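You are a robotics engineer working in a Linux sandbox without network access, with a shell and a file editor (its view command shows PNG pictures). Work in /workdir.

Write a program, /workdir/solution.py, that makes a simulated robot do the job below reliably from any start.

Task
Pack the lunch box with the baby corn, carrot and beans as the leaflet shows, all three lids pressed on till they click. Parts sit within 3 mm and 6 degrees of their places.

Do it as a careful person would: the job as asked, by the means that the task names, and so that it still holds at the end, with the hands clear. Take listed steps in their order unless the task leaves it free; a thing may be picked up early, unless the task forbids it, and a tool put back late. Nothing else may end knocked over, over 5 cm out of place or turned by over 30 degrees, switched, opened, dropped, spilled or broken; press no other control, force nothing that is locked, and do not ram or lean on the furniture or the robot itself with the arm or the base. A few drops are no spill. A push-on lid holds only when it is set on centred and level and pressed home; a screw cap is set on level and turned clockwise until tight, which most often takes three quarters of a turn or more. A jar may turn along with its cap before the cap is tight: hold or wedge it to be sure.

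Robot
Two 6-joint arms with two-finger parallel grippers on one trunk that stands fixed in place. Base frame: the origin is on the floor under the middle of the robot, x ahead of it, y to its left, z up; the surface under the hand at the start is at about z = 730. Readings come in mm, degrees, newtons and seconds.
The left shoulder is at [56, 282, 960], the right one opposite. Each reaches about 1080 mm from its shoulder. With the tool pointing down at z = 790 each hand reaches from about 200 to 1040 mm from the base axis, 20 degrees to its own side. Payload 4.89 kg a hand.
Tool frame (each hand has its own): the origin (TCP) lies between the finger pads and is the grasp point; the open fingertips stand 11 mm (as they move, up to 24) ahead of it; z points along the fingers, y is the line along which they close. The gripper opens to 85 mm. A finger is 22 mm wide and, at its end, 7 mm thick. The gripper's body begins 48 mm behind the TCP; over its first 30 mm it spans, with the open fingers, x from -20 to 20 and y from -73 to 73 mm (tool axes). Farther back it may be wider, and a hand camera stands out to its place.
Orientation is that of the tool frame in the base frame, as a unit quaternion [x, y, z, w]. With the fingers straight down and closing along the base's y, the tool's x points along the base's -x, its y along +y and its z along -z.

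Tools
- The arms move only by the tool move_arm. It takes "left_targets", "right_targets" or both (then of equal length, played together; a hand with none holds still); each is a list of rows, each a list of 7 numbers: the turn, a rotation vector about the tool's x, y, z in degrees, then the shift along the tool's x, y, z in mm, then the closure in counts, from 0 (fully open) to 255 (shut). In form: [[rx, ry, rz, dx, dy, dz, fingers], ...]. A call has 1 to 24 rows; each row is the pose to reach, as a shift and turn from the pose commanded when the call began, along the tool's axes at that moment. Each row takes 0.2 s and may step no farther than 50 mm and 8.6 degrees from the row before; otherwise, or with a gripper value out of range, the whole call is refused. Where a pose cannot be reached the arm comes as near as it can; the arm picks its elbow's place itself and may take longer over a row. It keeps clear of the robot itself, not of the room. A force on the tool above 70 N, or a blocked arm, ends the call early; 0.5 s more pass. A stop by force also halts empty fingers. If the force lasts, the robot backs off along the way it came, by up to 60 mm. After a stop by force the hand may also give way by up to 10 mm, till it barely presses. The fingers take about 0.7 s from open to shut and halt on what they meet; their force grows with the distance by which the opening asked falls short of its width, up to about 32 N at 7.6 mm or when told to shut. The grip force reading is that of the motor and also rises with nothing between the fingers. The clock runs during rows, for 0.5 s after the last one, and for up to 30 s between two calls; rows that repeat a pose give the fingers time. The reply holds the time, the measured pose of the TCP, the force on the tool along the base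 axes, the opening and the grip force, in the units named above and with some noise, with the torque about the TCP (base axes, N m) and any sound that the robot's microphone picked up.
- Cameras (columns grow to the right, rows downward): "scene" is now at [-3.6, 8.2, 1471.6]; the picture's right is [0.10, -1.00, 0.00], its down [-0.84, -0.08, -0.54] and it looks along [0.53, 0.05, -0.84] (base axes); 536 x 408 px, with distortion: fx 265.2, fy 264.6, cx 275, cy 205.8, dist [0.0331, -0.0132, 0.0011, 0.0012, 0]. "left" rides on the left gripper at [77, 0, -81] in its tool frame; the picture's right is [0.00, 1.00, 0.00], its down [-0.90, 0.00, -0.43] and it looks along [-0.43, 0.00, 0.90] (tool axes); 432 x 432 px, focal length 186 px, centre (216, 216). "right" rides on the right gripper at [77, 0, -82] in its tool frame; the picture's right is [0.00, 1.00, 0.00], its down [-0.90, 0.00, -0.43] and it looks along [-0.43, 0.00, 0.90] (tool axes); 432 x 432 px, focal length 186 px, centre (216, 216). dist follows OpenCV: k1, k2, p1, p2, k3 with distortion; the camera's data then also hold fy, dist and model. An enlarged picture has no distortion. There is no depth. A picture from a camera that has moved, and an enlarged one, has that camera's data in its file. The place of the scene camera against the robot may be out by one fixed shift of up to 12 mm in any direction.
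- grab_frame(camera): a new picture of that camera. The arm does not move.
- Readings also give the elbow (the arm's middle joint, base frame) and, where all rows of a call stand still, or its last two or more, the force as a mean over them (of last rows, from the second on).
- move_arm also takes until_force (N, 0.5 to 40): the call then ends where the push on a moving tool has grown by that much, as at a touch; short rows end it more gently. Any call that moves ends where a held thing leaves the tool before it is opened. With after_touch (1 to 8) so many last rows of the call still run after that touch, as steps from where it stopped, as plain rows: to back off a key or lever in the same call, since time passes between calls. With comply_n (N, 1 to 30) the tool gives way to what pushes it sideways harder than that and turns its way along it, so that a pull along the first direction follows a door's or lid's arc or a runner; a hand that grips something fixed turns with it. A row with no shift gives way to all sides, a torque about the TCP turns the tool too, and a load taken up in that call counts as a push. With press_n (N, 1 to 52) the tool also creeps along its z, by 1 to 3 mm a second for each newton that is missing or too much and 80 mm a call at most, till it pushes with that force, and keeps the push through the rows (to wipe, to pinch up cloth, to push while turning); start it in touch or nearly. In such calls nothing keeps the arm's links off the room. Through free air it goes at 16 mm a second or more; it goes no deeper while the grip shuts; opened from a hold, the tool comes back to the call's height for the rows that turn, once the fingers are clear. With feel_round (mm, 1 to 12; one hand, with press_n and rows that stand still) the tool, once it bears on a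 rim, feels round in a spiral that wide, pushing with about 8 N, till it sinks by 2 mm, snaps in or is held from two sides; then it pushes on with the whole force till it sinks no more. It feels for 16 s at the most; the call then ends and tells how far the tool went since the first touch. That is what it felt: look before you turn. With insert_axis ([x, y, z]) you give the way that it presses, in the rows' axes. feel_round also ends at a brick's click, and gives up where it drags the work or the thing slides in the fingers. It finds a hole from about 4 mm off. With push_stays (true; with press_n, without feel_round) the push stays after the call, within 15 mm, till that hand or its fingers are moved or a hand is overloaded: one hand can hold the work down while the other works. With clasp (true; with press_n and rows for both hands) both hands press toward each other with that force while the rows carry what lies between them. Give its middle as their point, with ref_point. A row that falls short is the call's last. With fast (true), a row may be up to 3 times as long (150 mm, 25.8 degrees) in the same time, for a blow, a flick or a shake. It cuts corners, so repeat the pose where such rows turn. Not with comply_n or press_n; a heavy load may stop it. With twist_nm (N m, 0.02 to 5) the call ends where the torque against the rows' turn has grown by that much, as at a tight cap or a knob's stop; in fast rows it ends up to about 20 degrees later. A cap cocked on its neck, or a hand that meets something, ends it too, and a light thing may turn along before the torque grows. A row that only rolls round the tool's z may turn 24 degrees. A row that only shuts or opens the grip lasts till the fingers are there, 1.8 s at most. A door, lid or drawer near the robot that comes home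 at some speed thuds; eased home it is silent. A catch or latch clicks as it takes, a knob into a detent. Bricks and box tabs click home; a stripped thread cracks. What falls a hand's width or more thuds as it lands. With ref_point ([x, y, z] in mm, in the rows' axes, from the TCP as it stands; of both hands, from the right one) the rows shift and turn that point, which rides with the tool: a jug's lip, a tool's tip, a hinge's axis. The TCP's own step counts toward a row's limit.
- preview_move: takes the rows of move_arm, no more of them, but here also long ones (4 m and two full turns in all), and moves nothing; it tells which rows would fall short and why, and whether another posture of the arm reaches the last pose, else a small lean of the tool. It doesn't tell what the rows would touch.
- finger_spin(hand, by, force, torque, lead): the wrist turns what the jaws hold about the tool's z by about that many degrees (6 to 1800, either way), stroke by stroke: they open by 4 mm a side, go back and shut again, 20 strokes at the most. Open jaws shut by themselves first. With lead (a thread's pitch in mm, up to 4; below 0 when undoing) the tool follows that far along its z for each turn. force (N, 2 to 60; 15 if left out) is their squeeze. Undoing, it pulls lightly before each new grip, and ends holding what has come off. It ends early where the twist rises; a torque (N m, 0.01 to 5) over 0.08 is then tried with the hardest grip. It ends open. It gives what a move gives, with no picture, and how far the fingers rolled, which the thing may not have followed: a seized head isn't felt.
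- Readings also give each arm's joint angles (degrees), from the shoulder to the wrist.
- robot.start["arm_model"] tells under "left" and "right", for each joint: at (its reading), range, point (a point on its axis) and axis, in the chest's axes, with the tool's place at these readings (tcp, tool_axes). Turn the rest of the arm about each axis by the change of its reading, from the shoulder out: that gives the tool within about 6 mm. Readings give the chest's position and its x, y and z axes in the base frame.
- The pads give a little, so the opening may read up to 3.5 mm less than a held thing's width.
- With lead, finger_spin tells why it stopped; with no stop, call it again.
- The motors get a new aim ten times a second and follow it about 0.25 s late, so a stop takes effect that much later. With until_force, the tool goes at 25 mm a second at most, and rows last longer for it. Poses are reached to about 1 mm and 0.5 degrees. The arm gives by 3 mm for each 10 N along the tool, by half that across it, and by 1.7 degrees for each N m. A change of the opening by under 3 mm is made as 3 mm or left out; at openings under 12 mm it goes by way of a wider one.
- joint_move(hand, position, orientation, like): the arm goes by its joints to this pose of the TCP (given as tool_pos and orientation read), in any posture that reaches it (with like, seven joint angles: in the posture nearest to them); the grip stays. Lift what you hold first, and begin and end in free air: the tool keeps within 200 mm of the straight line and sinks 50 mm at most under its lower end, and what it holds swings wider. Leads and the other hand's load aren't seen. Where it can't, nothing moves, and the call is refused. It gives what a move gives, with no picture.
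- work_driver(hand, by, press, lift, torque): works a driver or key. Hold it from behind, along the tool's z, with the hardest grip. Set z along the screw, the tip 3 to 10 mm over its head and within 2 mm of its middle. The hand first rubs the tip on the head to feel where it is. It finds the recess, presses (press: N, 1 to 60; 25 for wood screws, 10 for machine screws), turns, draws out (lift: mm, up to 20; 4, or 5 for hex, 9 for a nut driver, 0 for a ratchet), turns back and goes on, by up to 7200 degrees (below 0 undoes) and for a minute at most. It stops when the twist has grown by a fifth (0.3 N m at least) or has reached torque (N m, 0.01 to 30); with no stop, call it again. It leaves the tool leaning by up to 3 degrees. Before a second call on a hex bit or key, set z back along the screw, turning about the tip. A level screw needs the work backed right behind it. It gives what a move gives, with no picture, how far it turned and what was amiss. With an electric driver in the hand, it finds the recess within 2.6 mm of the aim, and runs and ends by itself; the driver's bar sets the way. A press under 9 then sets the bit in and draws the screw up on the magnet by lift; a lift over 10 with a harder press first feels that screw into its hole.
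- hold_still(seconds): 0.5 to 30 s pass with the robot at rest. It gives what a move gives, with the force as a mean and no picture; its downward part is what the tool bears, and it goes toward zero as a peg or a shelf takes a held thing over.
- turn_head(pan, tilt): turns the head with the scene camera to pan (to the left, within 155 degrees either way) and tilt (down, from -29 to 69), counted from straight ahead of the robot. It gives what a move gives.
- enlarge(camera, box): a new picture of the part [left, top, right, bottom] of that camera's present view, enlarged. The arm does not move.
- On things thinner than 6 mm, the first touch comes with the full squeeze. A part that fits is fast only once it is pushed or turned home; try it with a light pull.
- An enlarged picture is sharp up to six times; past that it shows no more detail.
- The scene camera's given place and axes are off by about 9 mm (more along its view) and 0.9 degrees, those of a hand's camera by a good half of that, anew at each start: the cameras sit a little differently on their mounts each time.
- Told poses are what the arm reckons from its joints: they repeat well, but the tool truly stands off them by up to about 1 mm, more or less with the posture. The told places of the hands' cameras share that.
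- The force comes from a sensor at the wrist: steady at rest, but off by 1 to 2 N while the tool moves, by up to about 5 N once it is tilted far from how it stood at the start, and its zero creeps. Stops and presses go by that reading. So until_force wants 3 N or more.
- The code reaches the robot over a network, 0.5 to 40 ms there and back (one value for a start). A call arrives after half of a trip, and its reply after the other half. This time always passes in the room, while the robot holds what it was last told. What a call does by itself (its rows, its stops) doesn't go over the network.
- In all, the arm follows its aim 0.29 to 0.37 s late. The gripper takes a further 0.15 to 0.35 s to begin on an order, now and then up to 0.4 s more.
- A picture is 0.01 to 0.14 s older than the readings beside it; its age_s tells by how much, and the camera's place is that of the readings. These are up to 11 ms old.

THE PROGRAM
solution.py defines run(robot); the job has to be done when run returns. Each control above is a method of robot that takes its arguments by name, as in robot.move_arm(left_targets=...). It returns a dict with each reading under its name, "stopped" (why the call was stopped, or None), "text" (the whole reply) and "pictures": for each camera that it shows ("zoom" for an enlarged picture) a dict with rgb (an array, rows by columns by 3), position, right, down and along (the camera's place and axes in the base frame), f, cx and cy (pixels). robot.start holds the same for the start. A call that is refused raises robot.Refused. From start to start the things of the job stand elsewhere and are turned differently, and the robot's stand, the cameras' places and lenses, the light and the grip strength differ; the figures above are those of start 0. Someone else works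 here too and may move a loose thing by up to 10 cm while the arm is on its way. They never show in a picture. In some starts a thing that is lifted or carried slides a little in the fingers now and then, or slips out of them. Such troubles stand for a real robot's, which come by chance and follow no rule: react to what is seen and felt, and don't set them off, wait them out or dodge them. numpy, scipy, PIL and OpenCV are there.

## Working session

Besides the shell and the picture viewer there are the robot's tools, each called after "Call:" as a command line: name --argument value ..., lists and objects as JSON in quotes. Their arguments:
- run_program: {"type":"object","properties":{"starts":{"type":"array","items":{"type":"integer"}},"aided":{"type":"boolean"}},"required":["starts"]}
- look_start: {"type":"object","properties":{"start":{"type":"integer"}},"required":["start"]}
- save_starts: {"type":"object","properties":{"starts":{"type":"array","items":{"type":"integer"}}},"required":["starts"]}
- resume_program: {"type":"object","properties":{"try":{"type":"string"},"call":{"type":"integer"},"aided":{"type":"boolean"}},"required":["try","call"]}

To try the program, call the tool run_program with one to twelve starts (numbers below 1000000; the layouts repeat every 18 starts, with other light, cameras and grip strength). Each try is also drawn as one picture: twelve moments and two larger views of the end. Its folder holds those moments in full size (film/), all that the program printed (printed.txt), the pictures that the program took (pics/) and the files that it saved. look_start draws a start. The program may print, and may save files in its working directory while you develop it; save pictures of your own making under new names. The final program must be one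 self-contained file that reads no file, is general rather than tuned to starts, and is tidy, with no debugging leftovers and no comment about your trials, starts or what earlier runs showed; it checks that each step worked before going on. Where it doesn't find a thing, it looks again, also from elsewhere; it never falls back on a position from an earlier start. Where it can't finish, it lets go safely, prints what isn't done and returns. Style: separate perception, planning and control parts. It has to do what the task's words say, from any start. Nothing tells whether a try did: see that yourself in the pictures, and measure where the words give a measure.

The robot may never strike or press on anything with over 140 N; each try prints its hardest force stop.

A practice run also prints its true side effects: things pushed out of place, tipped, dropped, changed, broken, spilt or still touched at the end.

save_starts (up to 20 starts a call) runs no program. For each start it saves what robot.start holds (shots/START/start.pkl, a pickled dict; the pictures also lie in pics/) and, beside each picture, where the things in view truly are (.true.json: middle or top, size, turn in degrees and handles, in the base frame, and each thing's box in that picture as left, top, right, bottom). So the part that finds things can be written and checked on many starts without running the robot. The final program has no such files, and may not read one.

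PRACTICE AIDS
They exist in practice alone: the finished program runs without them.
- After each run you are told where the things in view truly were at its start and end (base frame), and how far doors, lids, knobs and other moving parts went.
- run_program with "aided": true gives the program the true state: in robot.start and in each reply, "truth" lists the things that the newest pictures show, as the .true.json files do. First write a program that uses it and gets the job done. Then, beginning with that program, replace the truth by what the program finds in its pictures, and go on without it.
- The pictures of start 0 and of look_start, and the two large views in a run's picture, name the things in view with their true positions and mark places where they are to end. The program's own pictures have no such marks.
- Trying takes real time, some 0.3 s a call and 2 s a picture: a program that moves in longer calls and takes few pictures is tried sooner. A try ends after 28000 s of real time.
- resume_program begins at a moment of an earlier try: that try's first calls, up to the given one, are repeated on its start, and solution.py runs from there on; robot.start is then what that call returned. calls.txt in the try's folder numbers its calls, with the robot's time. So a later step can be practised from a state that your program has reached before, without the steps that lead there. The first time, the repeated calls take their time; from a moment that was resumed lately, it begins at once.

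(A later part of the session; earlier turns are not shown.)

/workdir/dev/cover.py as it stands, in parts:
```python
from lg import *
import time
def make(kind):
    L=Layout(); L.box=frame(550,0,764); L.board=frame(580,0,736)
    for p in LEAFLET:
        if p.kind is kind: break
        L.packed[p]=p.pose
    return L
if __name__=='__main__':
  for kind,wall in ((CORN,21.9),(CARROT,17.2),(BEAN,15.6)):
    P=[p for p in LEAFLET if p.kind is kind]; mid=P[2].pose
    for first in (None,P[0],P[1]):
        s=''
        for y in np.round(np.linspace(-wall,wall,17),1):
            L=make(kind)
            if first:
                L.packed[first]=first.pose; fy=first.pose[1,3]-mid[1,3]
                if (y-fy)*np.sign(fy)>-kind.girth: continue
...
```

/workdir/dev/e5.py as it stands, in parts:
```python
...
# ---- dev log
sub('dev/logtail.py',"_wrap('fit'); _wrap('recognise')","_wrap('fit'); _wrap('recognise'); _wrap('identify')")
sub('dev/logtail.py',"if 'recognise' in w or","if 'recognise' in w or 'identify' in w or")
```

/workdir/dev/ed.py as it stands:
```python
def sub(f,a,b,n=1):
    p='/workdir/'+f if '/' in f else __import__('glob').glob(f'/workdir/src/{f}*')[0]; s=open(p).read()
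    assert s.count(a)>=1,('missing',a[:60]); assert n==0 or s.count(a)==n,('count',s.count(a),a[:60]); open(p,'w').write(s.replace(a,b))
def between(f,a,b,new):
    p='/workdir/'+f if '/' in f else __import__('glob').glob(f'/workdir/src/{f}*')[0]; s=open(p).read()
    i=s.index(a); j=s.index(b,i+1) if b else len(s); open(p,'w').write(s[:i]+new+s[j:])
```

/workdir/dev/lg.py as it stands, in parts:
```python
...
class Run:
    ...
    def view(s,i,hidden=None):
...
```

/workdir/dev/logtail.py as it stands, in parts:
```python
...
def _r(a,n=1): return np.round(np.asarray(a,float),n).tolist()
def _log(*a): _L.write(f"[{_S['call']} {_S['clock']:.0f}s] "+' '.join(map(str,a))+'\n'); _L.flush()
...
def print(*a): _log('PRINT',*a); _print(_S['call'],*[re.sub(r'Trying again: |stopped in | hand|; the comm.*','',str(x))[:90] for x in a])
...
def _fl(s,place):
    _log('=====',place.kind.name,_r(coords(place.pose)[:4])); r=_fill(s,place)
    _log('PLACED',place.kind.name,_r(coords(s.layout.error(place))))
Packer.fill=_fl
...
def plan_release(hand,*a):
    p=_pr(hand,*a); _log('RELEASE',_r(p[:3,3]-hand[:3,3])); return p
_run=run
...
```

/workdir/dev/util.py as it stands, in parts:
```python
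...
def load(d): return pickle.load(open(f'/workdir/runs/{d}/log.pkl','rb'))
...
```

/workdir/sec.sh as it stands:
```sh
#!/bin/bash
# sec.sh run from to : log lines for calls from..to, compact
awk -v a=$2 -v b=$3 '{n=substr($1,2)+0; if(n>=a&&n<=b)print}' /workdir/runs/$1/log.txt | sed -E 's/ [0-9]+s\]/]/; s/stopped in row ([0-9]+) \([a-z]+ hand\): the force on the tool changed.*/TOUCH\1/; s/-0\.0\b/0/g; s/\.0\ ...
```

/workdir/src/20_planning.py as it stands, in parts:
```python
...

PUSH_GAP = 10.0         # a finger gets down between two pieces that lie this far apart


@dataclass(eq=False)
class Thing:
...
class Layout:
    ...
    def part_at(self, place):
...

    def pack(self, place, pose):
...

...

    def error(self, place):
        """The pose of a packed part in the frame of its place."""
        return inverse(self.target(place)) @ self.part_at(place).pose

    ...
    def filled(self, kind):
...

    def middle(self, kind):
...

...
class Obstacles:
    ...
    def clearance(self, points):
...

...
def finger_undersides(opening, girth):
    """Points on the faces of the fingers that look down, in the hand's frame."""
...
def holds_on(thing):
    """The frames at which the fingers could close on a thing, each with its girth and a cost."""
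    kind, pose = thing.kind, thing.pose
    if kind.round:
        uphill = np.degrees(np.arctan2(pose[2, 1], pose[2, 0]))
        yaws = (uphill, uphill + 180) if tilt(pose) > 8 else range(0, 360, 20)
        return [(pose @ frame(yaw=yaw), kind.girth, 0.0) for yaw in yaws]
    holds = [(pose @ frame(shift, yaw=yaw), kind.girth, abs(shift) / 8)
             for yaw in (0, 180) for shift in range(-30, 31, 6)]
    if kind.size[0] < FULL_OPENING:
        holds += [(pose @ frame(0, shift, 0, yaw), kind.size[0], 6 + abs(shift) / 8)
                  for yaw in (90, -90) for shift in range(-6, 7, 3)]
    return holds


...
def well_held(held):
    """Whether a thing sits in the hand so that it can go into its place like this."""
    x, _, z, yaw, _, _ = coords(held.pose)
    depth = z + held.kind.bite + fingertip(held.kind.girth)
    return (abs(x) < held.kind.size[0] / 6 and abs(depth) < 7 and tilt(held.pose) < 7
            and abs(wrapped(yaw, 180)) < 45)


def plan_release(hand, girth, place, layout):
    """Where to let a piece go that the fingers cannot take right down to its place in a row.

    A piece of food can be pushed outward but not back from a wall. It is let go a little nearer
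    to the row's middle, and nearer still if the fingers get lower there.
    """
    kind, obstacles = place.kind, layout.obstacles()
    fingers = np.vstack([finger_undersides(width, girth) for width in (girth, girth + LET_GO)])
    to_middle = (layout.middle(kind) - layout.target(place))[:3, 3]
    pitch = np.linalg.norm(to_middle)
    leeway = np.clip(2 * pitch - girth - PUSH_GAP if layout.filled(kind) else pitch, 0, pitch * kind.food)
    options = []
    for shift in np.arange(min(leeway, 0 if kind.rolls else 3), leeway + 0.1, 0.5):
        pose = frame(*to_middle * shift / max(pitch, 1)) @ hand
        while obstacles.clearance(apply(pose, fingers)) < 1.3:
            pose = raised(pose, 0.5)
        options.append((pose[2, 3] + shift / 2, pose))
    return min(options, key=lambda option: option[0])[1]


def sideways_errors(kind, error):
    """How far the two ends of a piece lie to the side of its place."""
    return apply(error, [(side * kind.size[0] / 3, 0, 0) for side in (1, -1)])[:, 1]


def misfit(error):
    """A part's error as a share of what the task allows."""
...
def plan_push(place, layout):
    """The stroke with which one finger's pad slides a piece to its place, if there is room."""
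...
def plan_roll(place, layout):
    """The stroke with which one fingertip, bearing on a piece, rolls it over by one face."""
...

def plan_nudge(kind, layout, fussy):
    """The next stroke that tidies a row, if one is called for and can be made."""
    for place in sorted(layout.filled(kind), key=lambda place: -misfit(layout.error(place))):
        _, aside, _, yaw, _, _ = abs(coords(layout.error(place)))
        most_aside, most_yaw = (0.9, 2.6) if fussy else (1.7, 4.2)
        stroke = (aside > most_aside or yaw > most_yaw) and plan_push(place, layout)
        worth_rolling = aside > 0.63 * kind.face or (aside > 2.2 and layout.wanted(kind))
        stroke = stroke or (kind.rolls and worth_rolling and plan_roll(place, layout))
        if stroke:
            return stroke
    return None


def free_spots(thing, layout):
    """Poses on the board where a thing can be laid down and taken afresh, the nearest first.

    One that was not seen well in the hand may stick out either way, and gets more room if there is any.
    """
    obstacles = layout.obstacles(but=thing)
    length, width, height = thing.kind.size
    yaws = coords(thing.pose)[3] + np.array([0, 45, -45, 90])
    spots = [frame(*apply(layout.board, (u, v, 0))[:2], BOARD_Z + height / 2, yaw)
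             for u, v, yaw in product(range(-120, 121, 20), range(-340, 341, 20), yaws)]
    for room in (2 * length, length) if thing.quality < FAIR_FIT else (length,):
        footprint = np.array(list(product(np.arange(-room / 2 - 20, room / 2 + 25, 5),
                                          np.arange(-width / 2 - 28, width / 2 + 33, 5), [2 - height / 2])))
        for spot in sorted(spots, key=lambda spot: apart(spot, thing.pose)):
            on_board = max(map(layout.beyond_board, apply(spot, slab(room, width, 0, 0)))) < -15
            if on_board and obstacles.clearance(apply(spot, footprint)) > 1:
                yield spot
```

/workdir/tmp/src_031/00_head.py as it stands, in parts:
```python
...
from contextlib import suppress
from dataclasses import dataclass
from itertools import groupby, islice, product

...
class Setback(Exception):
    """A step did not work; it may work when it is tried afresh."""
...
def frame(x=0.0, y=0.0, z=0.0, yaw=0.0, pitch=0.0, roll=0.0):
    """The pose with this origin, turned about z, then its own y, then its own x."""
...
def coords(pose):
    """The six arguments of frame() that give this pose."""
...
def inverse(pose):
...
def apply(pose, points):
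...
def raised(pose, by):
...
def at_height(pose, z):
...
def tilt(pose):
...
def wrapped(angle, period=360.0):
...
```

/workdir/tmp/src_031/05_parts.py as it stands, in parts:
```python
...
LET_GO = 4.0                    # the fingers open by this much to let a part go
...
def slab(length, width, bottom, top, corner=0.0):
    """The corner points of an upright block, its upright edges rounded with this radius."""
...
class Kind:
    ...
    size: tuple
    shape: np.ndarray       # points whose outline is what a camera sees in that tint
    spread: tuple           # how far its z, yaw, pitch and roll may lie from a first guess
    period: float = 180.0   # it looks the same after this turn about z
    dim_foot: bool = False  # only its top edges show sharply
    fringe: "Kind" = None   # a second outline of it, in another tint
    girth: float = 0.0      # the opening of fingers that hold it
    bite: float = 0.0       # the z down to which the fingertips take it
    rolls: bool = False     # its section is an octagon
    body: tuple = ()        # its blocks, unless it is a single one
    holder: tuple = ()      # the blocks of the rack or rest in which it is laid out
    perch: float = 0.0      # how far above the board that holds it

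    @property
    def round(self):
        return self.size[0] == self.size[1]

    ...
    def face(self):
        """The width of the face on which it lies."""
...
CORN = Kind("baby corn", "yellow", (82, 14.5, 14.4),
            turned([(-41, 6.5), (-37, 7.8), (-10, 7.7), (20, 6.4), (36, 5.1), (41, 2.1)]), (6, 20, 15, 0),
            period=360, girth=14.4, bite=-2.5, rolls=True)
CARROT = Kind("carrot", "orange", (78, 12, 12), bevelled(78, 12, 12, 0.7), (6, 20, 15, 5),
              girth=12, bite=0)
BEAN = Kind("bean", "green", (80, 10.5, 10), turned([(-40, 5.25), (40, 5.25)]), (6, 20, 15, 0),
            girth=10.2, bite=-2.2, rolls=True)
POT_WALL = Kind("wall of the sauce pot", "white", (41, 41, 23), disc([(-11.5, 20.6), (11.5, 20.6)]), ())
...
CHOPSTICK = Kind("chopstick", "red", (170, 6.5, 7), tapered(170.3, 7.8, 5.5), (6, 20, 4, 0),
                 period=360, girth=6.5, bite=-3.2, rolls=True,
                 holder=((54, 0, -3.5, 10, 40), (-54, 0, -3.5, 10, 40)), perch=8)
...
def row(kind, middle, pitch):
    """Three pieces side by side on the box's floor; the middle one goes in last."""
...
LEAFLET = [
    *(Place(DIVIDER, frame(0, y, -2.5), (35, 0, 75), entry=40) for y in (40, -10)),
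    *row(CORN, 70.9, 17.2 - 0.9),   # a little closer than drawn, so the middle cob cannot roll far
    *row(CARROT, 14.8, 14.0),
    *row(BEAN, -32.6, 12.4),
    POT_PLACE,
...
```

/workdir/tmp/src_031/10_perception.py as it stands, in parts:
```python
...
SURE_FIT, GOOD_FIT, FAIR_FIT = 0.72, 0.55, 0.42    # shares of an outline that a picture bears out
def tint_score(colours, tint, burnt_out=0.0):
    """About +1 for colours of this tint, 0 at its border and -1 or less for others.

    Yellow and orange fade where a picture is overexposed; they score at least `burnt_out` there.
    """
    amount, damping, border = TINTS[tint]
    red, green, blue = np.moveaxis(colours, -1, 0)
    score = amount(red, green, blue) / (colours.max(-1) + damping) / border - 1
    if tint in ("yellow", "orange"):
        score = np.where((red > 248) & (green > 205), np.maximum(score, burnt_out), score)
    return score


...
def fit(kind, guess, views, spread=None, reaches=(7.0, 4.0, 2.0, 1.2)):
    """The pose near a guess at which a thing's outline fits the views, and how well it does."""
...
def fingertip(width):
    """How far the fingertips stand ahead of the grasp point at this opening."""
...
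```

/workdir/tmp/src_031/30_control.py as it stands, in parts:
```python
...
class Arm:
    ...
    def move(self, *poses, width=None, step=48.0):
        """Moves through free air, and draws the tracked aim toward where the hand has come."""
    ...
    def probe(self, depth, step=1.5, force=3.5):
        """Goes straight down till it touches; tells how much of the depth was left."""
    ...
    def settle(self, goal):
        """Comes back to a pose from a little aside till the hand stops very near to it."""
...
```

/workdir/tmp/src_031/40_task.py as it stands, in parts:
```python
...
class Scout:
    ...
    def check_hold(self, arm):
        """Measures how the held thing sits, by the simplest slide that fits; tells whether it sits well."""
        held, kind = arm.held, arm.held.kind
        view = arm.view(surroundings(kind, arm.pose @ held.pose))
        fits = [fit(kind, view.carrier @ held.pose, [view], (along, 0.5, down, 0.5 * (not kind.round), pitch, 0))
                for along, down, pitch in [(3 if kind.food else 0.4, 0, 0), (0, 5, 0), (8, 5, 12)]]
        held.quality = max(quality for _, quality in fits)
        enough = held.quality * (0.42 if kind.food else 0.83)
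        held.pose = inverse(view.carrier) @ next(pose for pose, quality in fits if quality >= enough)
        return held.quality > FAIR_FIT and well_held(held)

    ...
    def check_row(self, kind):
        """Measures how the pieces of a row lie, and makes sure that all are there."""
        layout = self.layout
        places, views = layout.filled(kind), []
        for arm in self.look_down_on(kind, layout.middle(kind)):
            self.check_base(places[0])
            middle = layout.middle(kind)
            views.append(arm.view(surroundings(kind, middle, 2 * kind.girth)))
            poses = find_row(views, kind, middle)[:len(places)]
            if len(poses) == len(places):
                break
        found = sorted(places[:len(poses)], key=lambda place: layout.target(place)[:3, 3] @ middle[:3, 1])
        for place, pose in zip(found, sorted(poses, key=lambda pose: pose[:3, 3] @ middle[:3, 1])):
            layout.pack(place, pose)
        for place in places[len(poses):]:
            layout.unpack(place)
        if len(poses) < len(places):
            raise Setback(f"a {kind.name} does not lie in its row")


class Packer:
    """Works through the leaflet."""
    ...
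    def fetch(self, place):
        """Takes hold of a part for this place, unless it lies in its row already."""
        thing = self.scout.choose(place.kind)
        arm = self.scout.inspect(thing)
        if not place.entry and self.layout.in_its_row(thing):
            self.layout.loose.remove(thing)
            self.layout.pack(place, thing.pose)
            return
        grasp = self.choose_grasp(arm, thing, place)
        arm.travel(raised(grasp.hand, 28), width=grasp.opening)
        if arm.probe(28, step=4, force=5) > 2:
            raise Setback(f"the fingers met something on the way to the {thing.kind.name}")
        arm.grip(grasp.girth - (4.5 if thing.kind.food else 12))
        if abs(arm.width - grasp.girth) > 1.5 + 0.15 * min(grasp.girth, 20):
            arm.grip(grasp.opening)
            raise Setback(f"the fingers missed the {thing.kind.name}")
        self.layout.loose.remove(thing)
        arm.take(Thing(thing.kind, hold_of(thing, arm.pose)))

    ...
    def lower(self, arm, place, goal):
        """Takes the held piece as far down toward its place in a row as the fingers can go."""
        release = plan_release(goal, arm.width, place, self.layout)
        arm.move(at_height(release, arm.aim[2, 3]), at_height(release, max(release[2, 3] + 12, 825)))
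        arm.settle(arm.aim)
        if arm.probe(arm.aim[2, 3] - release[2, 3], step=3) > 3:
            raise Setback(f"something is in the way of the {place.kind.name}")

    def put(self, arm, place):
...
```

```bash
cd /workdir; cat > dev/rel.py <<'E'
import json,glob,sys,numpy as np
D=[]
for f in sorted(glob.glob(f'runs/{sys.argv[1]}*/rel.json')): D+=json.load(open(f))
for k in dict.fromkeys(d['k'] for d in D):
    for c in sorted({tuple(d['cond']) for d in D if d['k']==k}):
        S=[d for d in D if d['k']==k and tuple(d['cond'])==c]; a=lambda n:np.array([d[n] for d in S])
        print(k,c,len(S),f"dx {a('dx').mean():.1f}±{a('dx').std():.1f} yaw±{a('dyaw').std():.1f} big {(abs(a('dy'))>2).sum()}:",*sorted(round(y) for y in a('dy') if abs(y)>2))
E
python dev/rel.py 032
```

```text
carrot (0, 14, 0) 64 dx -0.0±0.5 yaw±2.6 big 17: -11 -11 -11 -3 -3 -2 -2 2 2 2 3 3 3 10 10 11 12
carrot (0, 17, 1) 64 dx 0.5±0.7 yaw±1.2 big 7: -13 -6 -5 -3 12 13 13
carrot (0, 26, 0) 64 dx -0.0±0.8 yaw±3.9 big 27: -22 -13 -11 -8 -7 -6 -4 -4 -3 -3 -3 -2 -2 2 2 3 3 6 6 8 9 11 12 12 13 14 15
carrot (24, 16, 1) 64 dx 0.4±0.5 yaw±0.4 big 1: -15
carrot (24, 30, 1) 64 dx 1.1±0.8 yaw±0.7 big 2: 4 13
bean (0, 18, 0) 33 dx -0.2±0.7 yaw±3.5 big 13: -16 -9 -2 -2 9 11 13 13 16 17 24 25 27
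bean (0, 22, 1) 34 dx 0.7±1.0 yaw±1.9 big 8: -6 6 9 10 13 14 16 23
bean (0, 29, 0) 36 dx 0.2±1.8 yaw±4.9 big 21: -52 -43 -40 -39 -32 -29 -29 -15 -12 -11 -7 -7 2 6 8 10 11 25 28 34 38
bean (24, 20, 1) 34 dx 0.0±0.7 yaw±1.6 big 7: -22 -15 3 4 10 12 12
bean (24, 33, 1) 34 dx -0.1±1.7 yaw±2.3 big 5: -23 -10 2 29 48
```

```bash
cd /workdir; python - <<'E'
import json,glob,numpy as np
D=[]
for f in sorted(glob.glob('runs/032*/rel.json')): D+=json.load(open(f))
D=[d for d in D if d['k']=='bean']
for c in sorted({tuple(d['cond']) for d in D}):
    print(c,*[f"{n}: {sum(abs(d['dy'])>2.5 for d in S)}/{len(S)}" for n,S in [(n,[d for d in D if tuple(d['cond'])==c and abs(abs(d['t0']-90)-n)<15]) for n in (90,45,0)]])
print({(d['t0'],d['w']) for d in D})
print([(round(d['dx'],1),round(d['dy'])) for d in D if d['cond'][0]==24 and abs(d['dx'])>1.2])
E
```

```text
(0, 18, 0) 90: 3/19 45: 4/10 0: 4/4
(0, 22, 1) 90: 0/16 45: 7/13 0: 1/5
(0, 29, 0) 90: 12/24 45: 6/9 0: 2/3
(24, 20, 1) 90: 2/19 45: 4/10 0: 1/5
(24, 33, 1) 90: 0/18 45: 3/11 0: 1/5
{(0, 7.9), (44, 7.9), (0, 10.1), (136, 7.9), (90, 7.9), (90, 7.6), (180, 9.2), (46, 8.2), (42, 9.9), (136, 8.2), (0, 9.9), (44, 9.6), (42, 9.6), (0, 9.6), (90, 9.1), (180, 8.8), (45, 9.2), (135, 9.2), (136, 9.6), (0, 10.3), (42, 10.0), (0, 10.0), (91, 7.9), (180, 9.6), (138, 9.6), (0, 8.9), (180, 10.0), (47, 8.2), (42, 9.5), (90, 7.3), (0, 9.5), (0, 9.2), (44, 9.2), (180, 8.4), (179, 8.2), (90, 9.2)}
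[(-3.4, 0), (-5.0, 29), (2.0, 0), (2.1, 3), (-1.8, -23), (-2.5, -10), (1.3, 0), (1.9, 0), (2.0, 0), (1.7, 0), (1.8, 0), (-1.7, 1), (-1.3, 0), (1.2, -1), (-4.2, 48), (1.5, 0)]
```

```bash
cd /workdir; python - <<'E'
import json,glob,numpy as np
for f in sorted(glob.glob('runs/032*/rel.json'))[:5]:
    D=json.load(open(f)); print(f[5:17],' '.join(f"{d['cond'][0]}:{d['w']}"+(f"[{d['dx']:.0f}]" if abs(d['dx'])>1.6 else '') for d in D if d['k']=='bean'), '| carrot',sorted({d['w'] for d in D if d['k']=='carrot'}))
E
```

```text
032_start0/r 0:9.2[5] 0:9.2 24:9.2 24:9.2 0:9.2 0:9.2[-2] 0:8.8 24:8.8 24:8.4 0:8.8 0:8.8[4] | carrot [12.0]
032_start10/ 0:9.2 0:9.2 24:9.5 24:9.5[-3] 0:9.2 0:9.5[2] 0:9.2 24:9.5 24:9.2[-5] 0:9.2 0:9.2 0:9.2 24:9.5 24:9.5[2] 0:9.2 0:9.2 0:9.2 24:9.5[2] 24:9.2[-2] 0:9.2 0:9.2 0:9.2 24:9.2 24:9.2[-2] 0:9.2 0:9.2 0:9.2 24:9.5 24:9.5 0:9.2 | carrot [12.0]
032_start11/ 0:10.1[-3] | carrot [12.0]
032_start13/ 0:9.6[2] 0:9.2 24:9.2 24:9.2 0:9.2 0:9.6 0:9.6 24:9.6 24:9.6[2] 0:9.6 0:9.6 0:9.6 24:9.6 24:9.6 0:9.6 0:9.6 0:9.2[2] 24:9.6 24:9.6[2] 0:9.6[-2] 0:9.6 0:9.6 24:9.2 24:9.6[2] 0:9.6 0:9.6 0:9.6 24:9.2 24:9.6 0:9.6 | carrot [12.0]
032_start15/ 0:9.9 0:9.9[2] 24:9.9 24:10.3[2] 0:9.9 0:9.9 0:9.9 24:9.5 24:9.9[-2] 0:9.9 0:9.1 0:9.9 24:9.9 24:10.3 0:9.9 0:9.9 0:9.9 24:9.9 24:10.3 0:9.9 0:9.9 0:9.9[2] 24:9.9 24:10.3 0:9.9 0:9.9 0:9.9 24:9.9 24:10.3 0:9.9 | carrot [12.2]
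```

```bash
cd /workdir/dev; cat > e8.py <<'E'
from ed import *
sub('00','from dataclasses import dataclass\nfrom itertools import groupby, islice, product','from copy import copy\nfrom dataclasses import dataclass\nfrom itertools import combinations, groupby, islice, product')
sub('05','''    rolls: bool = False ''','''    lever: float = 0.0      # it is taken this far from its middle, and set down on its other end
    rolls: bool = False ''')
sub('05','girth=12, bite=0)','girth=12, bite=-0.5, lever=24)')
sub('05','girth=10.2, bite=-2.2, rolls=True)','girth=10.2, bite=-2.2, lever=24, rolls=True)')
sub('10','''    Yellow and orange fade where a picture is overexposed; they score at least `burnt_out` there.''','''    The tints of food fade where a picture is overexposed; they score at least `burnt_out` there.''')
sub('10','''    if tint in ("yellow", "orange"):
        score = np.where((red > 248) & (green > 205), np.maximum(score, burnt_out), score)
''','''    if tint in ("yellow", "orange", "green"):
        faded = (green > 250) & (blue < 240) if tint == "green" else (red > 248) & (green > 205)
        score = np.where(faded, np.maximum(score, burnt_out), score)
''')
sub('20','''this far apart
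''','''this far apart
MOST_SLANT = 32.0       # a piece that is set down on one end slants by this much at most
SKID = 0.03             # let go, it skids away from that end by this much for each degree
''')
sub('20','''    def error(self, place):''','''    def supposing(self, kind, poses):
        """A copy in which the packed parts of this kind are those with these places and poses."""
        other = copy(self)
        other.packed = {place: pose for place, pose in self.packed.items() if place.kind is not kind}
        for place, pose in poses:
            other.pack(place, pose)
        return other

    def error(self, place):''')
sub('20','''    holds = [(pose @ frame(shift, yaw=yaw), kind.girth, abs(shift) / 8)''','''    holds = [(pose @ frame(yaw=yaw) @ frame(shift), kind.girth, abs(shift - kind.lever) / 8)''')
sub('20','''    return (abs(x) < held.kind.size[0] / 6 and abs(depth) < 7 and tilt(held.pose) < 7
            and abs(wrapped(yaw, 180)) < 45)''','''    return (abs(x + held.kind.lever) < held.kind.size[0] / 6 and abs(depth) < 7
            and tilt(held.pose) < 7 and abs(wrapped(yaw, 180)) < 45)''')
between('20','def plan_release','def sideways_errors','''def ways_up(kind, target, hand):
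    """Poses of a hand that lifts a piece off its target; at first only the end that it holds."""
    foot = frame(*target[:3, 3], coords(hand)[3]) @ frame(-kind.size[0] / 2, 0, -kind.size[2] / 2)
    slanted = [foot @ frame(-SKID * slant, pitch=-slant) @ inverse(foot) @ hand
               for slant in np.arange(0, MOST_SLANT if kind.lever else 0.1, 0.5)]
    return slanted + [raised(slanted[-1], up) for up in np.arange(0.5, 40, 0.5)]


def plan_release(hand, girth, place, layout):
    """Where to let a piece go that the fingers cannot take right down to its place in a row.

    Food can be pushed outward afterwards, so it is let go nearer to the row's middle if the
    fingers get lower there.
    """
    kind, obstacles, target = place.kind, layout.obstacles(), layout.target(place)
    fingers = np.vstack([finger_undersides(width, girth) for width in (girth, girth + LET_GO)])
    flanks = slab(0.8 * kind.size[0], kind.girth, 0, 0)
    to_middle = (inverse(target) @ layout.middle(kind))[1, 3]
    leeway = min(abs(to_middle), 2 * abs(to_middle) - girth - PUSH_GAP if layout.filled(kind) else np.inf)
    options = []
    for shift in np.arange(-2.5, max(leeway, 2.5) + 0.1, 0.5) if kind.food else (0,):
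        aside = frame(*target[:3, 1] * np.copysign(1, to_middle) * shift)
        room = obstacles.clearance(apply(aside @ target, flanks))
        clear = (pose for pose in ways_up(kind, aside @ target, aside @ hand)
                 if room > -1.5 and obstacles.clearance(apply(pose, fingers)) >= 1.3)
        options += [(pose[2, 3] + abs(shift) / 2 - 4 * min(room, 1.5), pose) for pose in islice(clear, 1)]
    if not options:
        raise Setback(f"the place of the {kind.name} is blocked")
    return min(options, key=lambda option: option[0])[1]


''')
between('20','def plan_nudge','def free_spots','''def lasting_error(place, layout):
    """How far to the side of its place a piece stays, even if it is pushed."""
    aside = abs(layout.error(place)[1, 3])
    return min(aside, 1.0) if aside < 1 or plan_push(place, layout) else aside


def allot(kind, poses, layout):
    """The layout with these pieces at the places that suit them; the middle is left for the last."""
    def cost(option):
        last = row_places[-1] in option.packed
        return sum(lasting_error(place, option) + abs(option.error(place)[1, 3]) / 30
                   for place in option.filled(kind)) + 2 * last

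    across = layout.middle(kind)[:3, 1]
    row_places = [place for place in LEAFLET if place.kind is kind]
    places = sorted(row_places, key=lambda place: layout.target(place)[:3, 3] @ across)
    poses = sorted(poses, key=lambda pose: pose[:3, 3] @ across)
    return min((layout.supposing(kind, zip(chosen, poses)) for chosen in combinations(places, len(poses))),
               key=cost)


def worth_rolling(place, layout):
    """Whether a piece ends nearer to its place for being rolled over by one face."""
    kind, aside = place.kind, layout.error(place)[1, 3]
    roll = frame(0, -np.copysign(kind.face, aside))
    after = layout.supposing(kind, [(other, layout.part_at(other).pose @ (roll if other is place else frame()))
                                    for other in layout.filled(kind)])
    return abs(aside) > (2.2 if kind.rolls else 2.6) and lasting_error(place, after) < abs(aside) - 1


def plan_nudge(kind, layout, fussy):
    """The next stroke that tidies a row, if one is called for and can be made."""
    for place in sorted(layout.filled(kind), key=lambda place: -misfit(layout.error(place))):
        _, aside, _, yaw, _, _ = abs(coords(layout.error(place)))
        most_aside, most_yaw = (0.9, 2.6) if fussy else (1.7, 4.2)
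        stroke = (aside > most_aside or yaw > most_yaw) and plan_push(place, layout)
        stroke = stroke or (worth_rolling(place, layout) and plan_roll(place, layout))
        if stroke:
            return stroke
    return None


''')
between('40','        found = sorted(places[:len(poses)]','        if len(poses) < len(places):','''        layout.packed = allot(kind, poses, layout).packed
        layout.loose += [Thing(kind, middle) for _ in places[len(poses):]]
''')
between('40','        fits = [fit(kind, view.carrier @ held.pose','        return held.quality > FAIR_FIT','''        slides = [(0.4, 0, 0), (3, 0, 0) if kind.food else (0, 5, 0), (8, 5, 12)]
        fits = [fit(kind, view.carrier @ held.pose, [view], (along, 0.5, down, 0.5 * (not kind.round), pitch, 0))
                for along, down, pitch in slides]
        held.quality = max(quality for _, quality in fits)
        enough = held.quality * (0.42 if kind.food else 0.83)
        held.pose = inverse(view.carrier) @ next(pose for pose, quality in fits if quality >= enough)
''')
sub('40','''        if abs(arm.width - grasp.girth) > 1.5 + 0.15 * min(grasp.girth, 20):''','''        if abs(arm.width - grasp.girth) > (3.7 if thing.kind.food else 1.5 + 0.15 * min(grasp.girth, 20)):''')
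E
python e8.py; cat reg.py | head -30; cat > holds.py <<'E'
"""true slides at hold checks"""
from lg import *
import glob
N={'baby corn':'baby corn cob','carrot':'carrot baton','bean':'trimmed bean'}
for d in sorted(sum([glob.glob(f'../runs/{a}*') for a in sys.argv[1:]],[])):
    R=Run(d.split('/')[-1])
    for i,e in enumerate(R.V):
        if e['who'].endswith('check_hold') and e['held'][0] in N and e['truth']:
            t=min([t for t in e['truth'] if t['name']==N[e['held'][0]]],key=lambda t:np.linalg.norm(e['carrier'][:3,3]-t['centre']))
            s=apply(inverse(e['carrier']),t['centre'])-e['held'][1][:3,3]
            if abs(s).max()>1.6: print(d[8:],i,e['held'][0],s.round(1),t['tilt'],e['width'])
E
python holds.py 023 024 026 028 029 030
```

```text
from lg import *
from multiprocessing import Pool
def one(d):
    R=Run(d); o=[]
    for n,f in enumerate(R.F):
        if 'sightings' in f['who'] or (NAMES and not any(a in f['kind'] for a in NAMES)): continue
        k=KINDS[f['kind']]; p,q=globals()[f['f']](k,f['guess'],R.views(n),*f['args'],**f['kw']); t=f['truth']
        e=lambda p: np.linalg.norm((p[:3,3]-t['centre'])[:2 if len(f['views'])==1 else 3]) if t else 0
        o.append((d,n,f['kind'],f['who'].split('/')[-1],f['q'],q,e(f['pose']),e(p),apart(p,f['pose'])))
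    return o
NAMES=[a for a in sys.argv[1:] if '_' not in a]
D=[d.split('/')[-1] for a in sys.argv[1:] if '_' in a for d in sorted(glob.glob(f'../runs/{a}*'))]
O=sum(Pool(4).map(one,D),[]); G={}
for o in O: G.setdefault(o[2:4],[]).append(o)
for k,v in sorted(G.items()):
    a=np.array([o[4:] for o in v]); print(k,len(v),'q',a[:,:2].mean(0),'min',a[:,:2].min(0),'err',a[:,2:4].mean(0),'max',a[:,2:].max(0),[(o[0][-2:],o[1]) for o in v if o[5]<o[4]-.15 or o[7]>o[6]+1][:5])Traceback (most recent call last):
  File "/workdir/dev/holds.py", line 6, in <module>
    R=Run(d.split('/')[-1])
  File "/workdir/dev/lg.py", line 7, in __init__
    s.d=d; L=load(d); s.V=L['views']; s.F=L['fits']
             ~~~~^^^
  File "/workdir/dev/util.py", line 11, in load
    def load(d): return pickle.load(open(f'/workdir/runs/{d}/log.pkl','rb'))
                                    ~~~~^^^^^^^^^^^^^^^^^^^^^^^^^^^^^^^^^^^
FileNotFoundError: [Errno 2] No such file or directory: '/workdir/runs/023_start1/log.pkl'
```

```bash
cd /workdir/dev; ls ../runs/*/log.pkl | cut -c9-11 | uniq -c | tr '\n' ' '; python holds.py 026 028 029 030; python reg.py 030_ 026_ bean; df -h /workdir | tail -1
```

```text
      1 005       1 006       1 007       1 008       1 009       1 010       1 013       6 014       2 016       4 017       4 024      10 026      11 030 026_start4 62 baby corn [-2.1 -0.5 -0.9] 1 14.0
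026_start7 70 baby corn [-1.6  0.1 -0.3] 1 14.0
('bean', 'check_hold') 174 q [0.82 0.86] min [0.41 0.4 ] err [1.29 1.16] max [7.37 6.13 4.07] [('t5', 262), ('t5', 274)]
('bean', 'find_row') 209 q [0.86 0.88] min [0.05 0.05] err [0.89 0.87] max [20.3  20.48  1.4 ] [('t6', 305), ('t6', 325), ('t6', 329), ('t6', 341), ('t6', 345)]
('bean', 'inspect') 142 q [0.94 0.95] min [0.58 0.64] err [0.86 0.82] max [2.76 1.81 0.3 ] []
('bean', 'sight') 76 q [0.94 0.94] min [0. 0.] err [1.45 1.67] max [4.08 4.27 1.22] [('t1', 241), ('t1', 251), ('11', 222), ('12', 258), ('t4', 188)]
/dev/vda        252G  6.2G   75G   8% /Traceback (most recent call last):
  File "/workdir/dev/holds.py", line 6, in <module>
    R=Run(d.split('/')[-1])
  File "/workdir/dev/lg.py", line 7, in __init__
    s.d=d; L=load(d); s.V=L['views']; s.F=L['fits']
             ~~~~^^^
  File "/workdir/dev/util.py", line 11, in load
    def load(d): return pickle.load(open(f'/workdir/runs/{d}/log.pkl','rb'))
                                    ~~~~^^^^^^^^^^^^^^^^^^^^^^^^^^^^^^^^^^^
FileNotFoundError: [Errno 2] No such file or directory: '/workdir/runs/028_start1/log.pkl'
```

```bash
cd /workdir/dev; cat > e9.py <<'E'
from ed import *
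between('40','        slides = [(0.4, 0, 0)','        return held.quality > FAIR_FIT','''        fits = [fit(kind, view.carrier @ held.pose, [view], (along, 0.5, down, 0.5 * (not kind.round), pitch, 0))
                for along, down, pitch in [(0.4, 0, 0), (3, 0, 0) if kind.food else (0, 5, 0), (8, 5, 12)]]
        poses, qualities = zip(*fits)
        credit = (1, 0.95, 0.42) if kind.food else (1, 0.83, 0.72)
        held.pose = inverse(view.carrier) @ poses[np.multiply(qualities, credit).argmax()]
        held.quality = max(qualities)
''')
sub('40','''        release = plan_release(goal, arm.width, place, self.layout)
        arm.move(at_height(release, arm.aim[2, 3]), at_height(release, max(release[2, 3] + 12, 825)))
        arm.settle(arm.aim)
        if arm.probe(arm.aim[2, 3] - release[2, 3], step=3) > 3:
            raise Setback(f"something is in the way of the {place.kind.name}")
''','''        girth = arm.width
        release = plan_release(goal, girth, place, self.layout)
        hover = raised(release, 48 if place.kind.food else 12)
        arm.move(at_height(release, max(arm.aim[2, 3], hover[2, 3])), hover)
        arm.settle(hover)
        if arm.probe(arm.aim[2, 3] - release[2, 3], step=3) > 3:
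            raise Setback(f"something is in the way of the {place.kind.name}")
        if arm.width < girth - 0.45:
            raise Setback(f"the {place.kind.name} has slid in the fingers")
''')
sub('dev/logtail.py',"    _log('PLACED',place.kind.name,_r(coords(s.layout.error(place))))","    _log('PLACED',place.kind.name,place in s.layout.packed and _r(coords(s.layout.error(place))))")
sub('dev/logtail.py',"_log('RELEASE',_r(p[:3,3]-hand[:3,3]))","_log('RELEASE',_r([*(p[:3,3]-hand[:3,3]),coords(p)[4]]))")
E
python e9.py; python holds.py 030; cat > q2.py <<'E'
from cover import *
for kind in (CORN,CARROT,BEAN,CHOPSTICK):
    L=make(kind)
    for p in [p for p in LEAFLET if p.kind is kind]:
        hand=frame(*L.target(p)[:3,3],90*(kind is CHOPSTICK))@frame(kind.lever,0,kind.bite+fingertip(kind.girth)); t=time.time()
        r=plan_release(hand,kind.girth,p,L); print(kind.name,coords(r)-coords(hand),round(time.time()-t,1),apply(r@inverse(hand)@L.target(p),(-kind.size[0]/2,0,-kind.size[2]/2)))
        L.packed[p]=inverse(L.box)@L.target(p)
for kind,ys in [(CARROT,[-1.5]),(CARROT,[-9.8]),(CARROT,[-17.4]),(CARROT,[14,-17.3]),(CARROT,[14,-.6]),(BEAN,[12.4,-2.9]),(BEAN,[12.4,-15.6]),(BEAN,[12.4,0,-15.6]),(BEAN,[12.4,2.3]),(CORN,[16,0]),(CORN,[16,-21.9])]:
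    L=make(kind); t=time.time(); L=allot(kind,[L.middle(kind)@frame(0,y) for y in ys],L); k=plan_nudge(kind,L,True)
    print(kind.name,ys,[round(L.error(p)[1,3],1) for p in L.filled(kind)],k and (k.bears,k.opening),round(time.time()-t,1))
E
python q2.py; cd ..; ./sec.sh 030_start14 80 112 190 | grep -v "fit #\|recognise" | cut -c1-200
```

```text
030_start17 67 baby corn [ 1.7 -0.7 -0.8] 1 13.9
030_start6 67 baby corn [-2.7  0.  -1.1] 1 13.9
baby corn [  0. -12.   0.   0.   0.   0.] 0.1 [509.   75.2 746. ]
baby corn [ 0.   6.5 18.5  0.   0.   0. ] 0.1 [509.   61.1 764.5]
baby corn [ 0.   0.  11.5  0.   0.   0. ] 0.0 [509.   70.9 757.5]
carrot [-12.35 -11.    17.57   0.   -17.5    0.  ] 0.2 [510.48  17.8  746.  ]
carrot [-25.71   0.    29.05   0.   -31.5    0.  ] 0.1 [510.05   0.8  746.5 ]
carrot [-12.35   0.    17.57   0.   -17.5    0.  ] 0.0 [510.48  14.8  746.  ]
bean [-14.11 -11.    20.71   0.   -20.5    0.  ] 0.2 [509.38 -31.2  746.  ]
bean [-24.46   0.    30.97   0.   -31.5    0.  ] 0.1 [509.06 -45.   747.5 ]
bean [-14.11   0.    20.71   0.   -20.5    0.  ] 0.1 [509.38 -32.6  746.  ]
chopstick [ 0.   0.  11.5  0.   0.   0. ] 0.0 [545.3  85.  803. ]
chopstick [ 0.   0.  11.5  0.   0.   0. ] 0.0 [554.7  85.  803. ]
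carrot [-1.5] [np.float64(12.5)] (False, 40) 0.9
carrot [-9.8] [np.float64(4.2)] (False, 30) 0.9
carrot [-17.4] [np.float64(-3.4)] (True, 25) 1.8
carrot [14, -17.3] [np.float64(0.0), np.float64(-3.3)] (True, 25) 2.7
carrot [14, -0.6] [np.float64(0.0), np.float64(-0.6)] None 1.4
bean [12.4, -2.9] [np.float64(0.0), np.float64(-2.9)] (True, 35) 2.8
bean [12.4, -15.6] [np.float64(0.0), np.float64(-3.2)] (True, 65) 2.4
bean [12.4, 0, -15.6] [np.float64(0.0), np.float64(-3.2), np.float64(0.0)] (True, 65) 1.4
bean [12.4, 2.3] [np.float64(0.0), np.float64(2.3)] None 2.5
baby corn [16, 0] [np.float64(-0.3), np.float64(0.0)] None 1.1
baby corn [16, -21.9] [np.float64(-0.3), np.float64(-5.6)] (True, 25) 2.0
[80] GRASP divider [697.3,4.3,757.5,90.1,0,0] hold [0,0,-23.7,-180,0,0] 15.6 -6.5
[81] l travel 5 [696.7,4.5,809.4,-90,-0.1,0.2] F [0.3,0,1] T [-0.02,0.06,0.01] w 16 0.2 
[82] l probe 7 [697.4,4.3,781.6,-90,-0.1,0.2] F [0.2,0.2,0.5] T [-0.05,0.02,0.01] w 16 0 
[83] l grip 1 [697.4,4.3,781.6,-90,-0.1,0.2] F [0.4,-0.3,0.7] T [0.03,0.06,0.01] w 3.6 36.4 
[84] l travel 17 [688.7,0.8,846.2,-81.6,0.2,0.1] F [0.6,-0.2,0.3] T [0.02,0.07,0.01] w 0 31.4 stopped in row 5 (left hand): the held thing left the tool; the commanded p
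[84] PRINT Trying again: stopped in row 5 (left hand): the held thing left the tool; the commanded pose is now the measured one
[85] l recover 3 [688.6,0.8,846.4,-81.5,0.3,0] F [0.4,-0.1,0.4] T [0.02,0.05,0.01] w 0 31.7 
[86] l recover 2 [688.6,0.8,846.4,-81.5,0.3,0] F [1.2,-0.3,0.2] T [0.04,0.16,0.01] w 0 31.8 
[86] ===== divider [0,40,-2.5,0]
[89] l inspect/travel 5 [623.4,-38.9,889.9,-81.5,-0.2,0.1] F [0.5,-0.2,0.1] T [0.02,0.08,0] w 85.2 0.1 
[91] identify #134 inspect/sight divider [696.8,3.6,757.5,90.3,0,0.1] d [4.1,3.8,0,0.8,0,0.1] q 0.99 ERR [-0.2,-0.4,0.5] 0 0
[93] l inspect/travel 5 [696.8,4.1,845.2,-89.6,0.1,-0.1] F [-0.1,-0.3,0.1] T [0.03,-0.02,0] w 85.2 0 
[95] GRASP divider [697.1,3.5,757.5,90.1,0,0] hold [0,0,-23.7,-180,0,0] 15.6 -6.5
[96] l travel 5 [697.5,2.7,809.1,-90.1,0.2,-0.1] F [0.3,-0.1,0.7] T [0.01,0.04,0.02] w 16 0.1 
[97] l probe 7 [697.3,2.9,781.4,-90.1,0.2,-0.1] F [0.2,-0.4,0.3] T [0.05,0.03,0.03] w 16 0.2 
[98] l grip 1 [697.4,2.9,781.3,-90.1,0.2,-0.1] F [0.5,-0.5,0.9] T [0.07,0.02,0.04] w 3.6 36.4 
[99] l travel 17 [630.4,-22.6,856.5,-22.1,-0.2,0.2] F [0.8,0.1,0.1] T [0.01,0.13,0] w 0 32.5 stopped in row 13 (left hand): the held thing left the tool; the commanded 
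[99] PRINT Trying again: stopped in row 13 (left hand): the held thing left the tool; the commanded pose is now the measured one
[100] l recover 3 [630.5,-22.5,856.3,-22.1,-0.2,0.2] F [0.3,-0.1,0.3] T [0.04,0.04,0] w 0 32.6 
[101] l recover 2 [630.5,-22.5,856.4,-22.1,-0.2,0.2] F [0.7,-0.3,0.2] T [0.05,0.1,-0.02] w 0 32.7 
[101] ===== divider [0,40,-2.5,0]
[104] l inspect/travel 5 [631.2,-98.4,889.7,-22.1,-0.1,0.2] F [0.6,-0.2,0.1] T [0.03,0.1,0.01] w 85.2 0 
[106] identify #137 inspect/sight divider [652.4,11,757.5,114.8,0,0] d [4.6,-1.8,0,18.6,0,0] q 0.47 ERR [-3.6,0,13.5] -40 90
[107] identify #138 inspect/sight divider [652.4,11,757.5,114.8,0,0] d [4.7,4.5,0,-6.1,0,0] q 0.47 ERR [-3.6,0,13.5] -40 90
[108] identify #139 inspect/sight divider [699.3,-127.4,757.5,96.9,0,-0.2] d [-3,0.9,0,-12.8,0,-0.2] q 0.24 ERR [2.3,17.6,0.5] 0 0
[109] identify #140 inspect/sight divider [627.5,-15.9,757.5,160.4,0,0.1] d [4.8,-5,0,2.5,0,0.1] q 0.16 ERR [-28.5,-26.9,13.5] -40 90
[111] l inspect/travel 5 [629.9,-22.3,844.8,-22.1,-0.1,-0.1] F [0.5,-0.2,0.8] T [0.02,0.06,0.01] w 85.2 0 
```

```bash
cd /workdir; sed -i 's/lever=24/lever=30/' src/05_parts.py; sed -i 's/^MOST_SLANT = 32.0/MOST_SLANT = 34.0/' src/20_planning.py; cat dev/logtail.py > dev/exp_stress.py; cat >> dev/exp_stress.py <<'E'
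_ltd=Packer.left_to_do
Packer.left_to_do=lambda s:[p for p in _ltd(s) if p in LEAFLET[:11]]
_pr0=_pr
def _pr(hand,girth,place,layout):
    kind=place.kind; target=layout.target(place); tm=(inverse(target)@layout.middle(kind))[1,3]; rng=np.random.default_rng(int(abs(hand[0,3])*1000))
    if abs(tm)<1 or len(layout.filled(kind))>1 or any(abs((inverse(layout.target(p))@layout.middle(kind))[1,3])<1 for p in layout.filled(kind)) or rng.random()<.2: return _pr0(hand,girth,place,layout)
    wall={CORN:21.4,CARROT:17,BEAN:15.3}[kind]; y=wall-.2 if rng.random()<.55 else rng.uniform(1,7)
    aside=frame(*target[:3,1]*np.sign(tm)*(abs(tm)-y)); ob=layout.obstacles(); fingers=np.vstack([finger_undersides(w,girth) for w in (girth,girth+LET_GO)])
    return next(p for p in ways_up(kind,aside@target,aside@hand) if ob.clearance(apply(p,fingers))>=1.3)
E
./build.sh dev/exp_stress.py
```

```text
1707 solution.py
```

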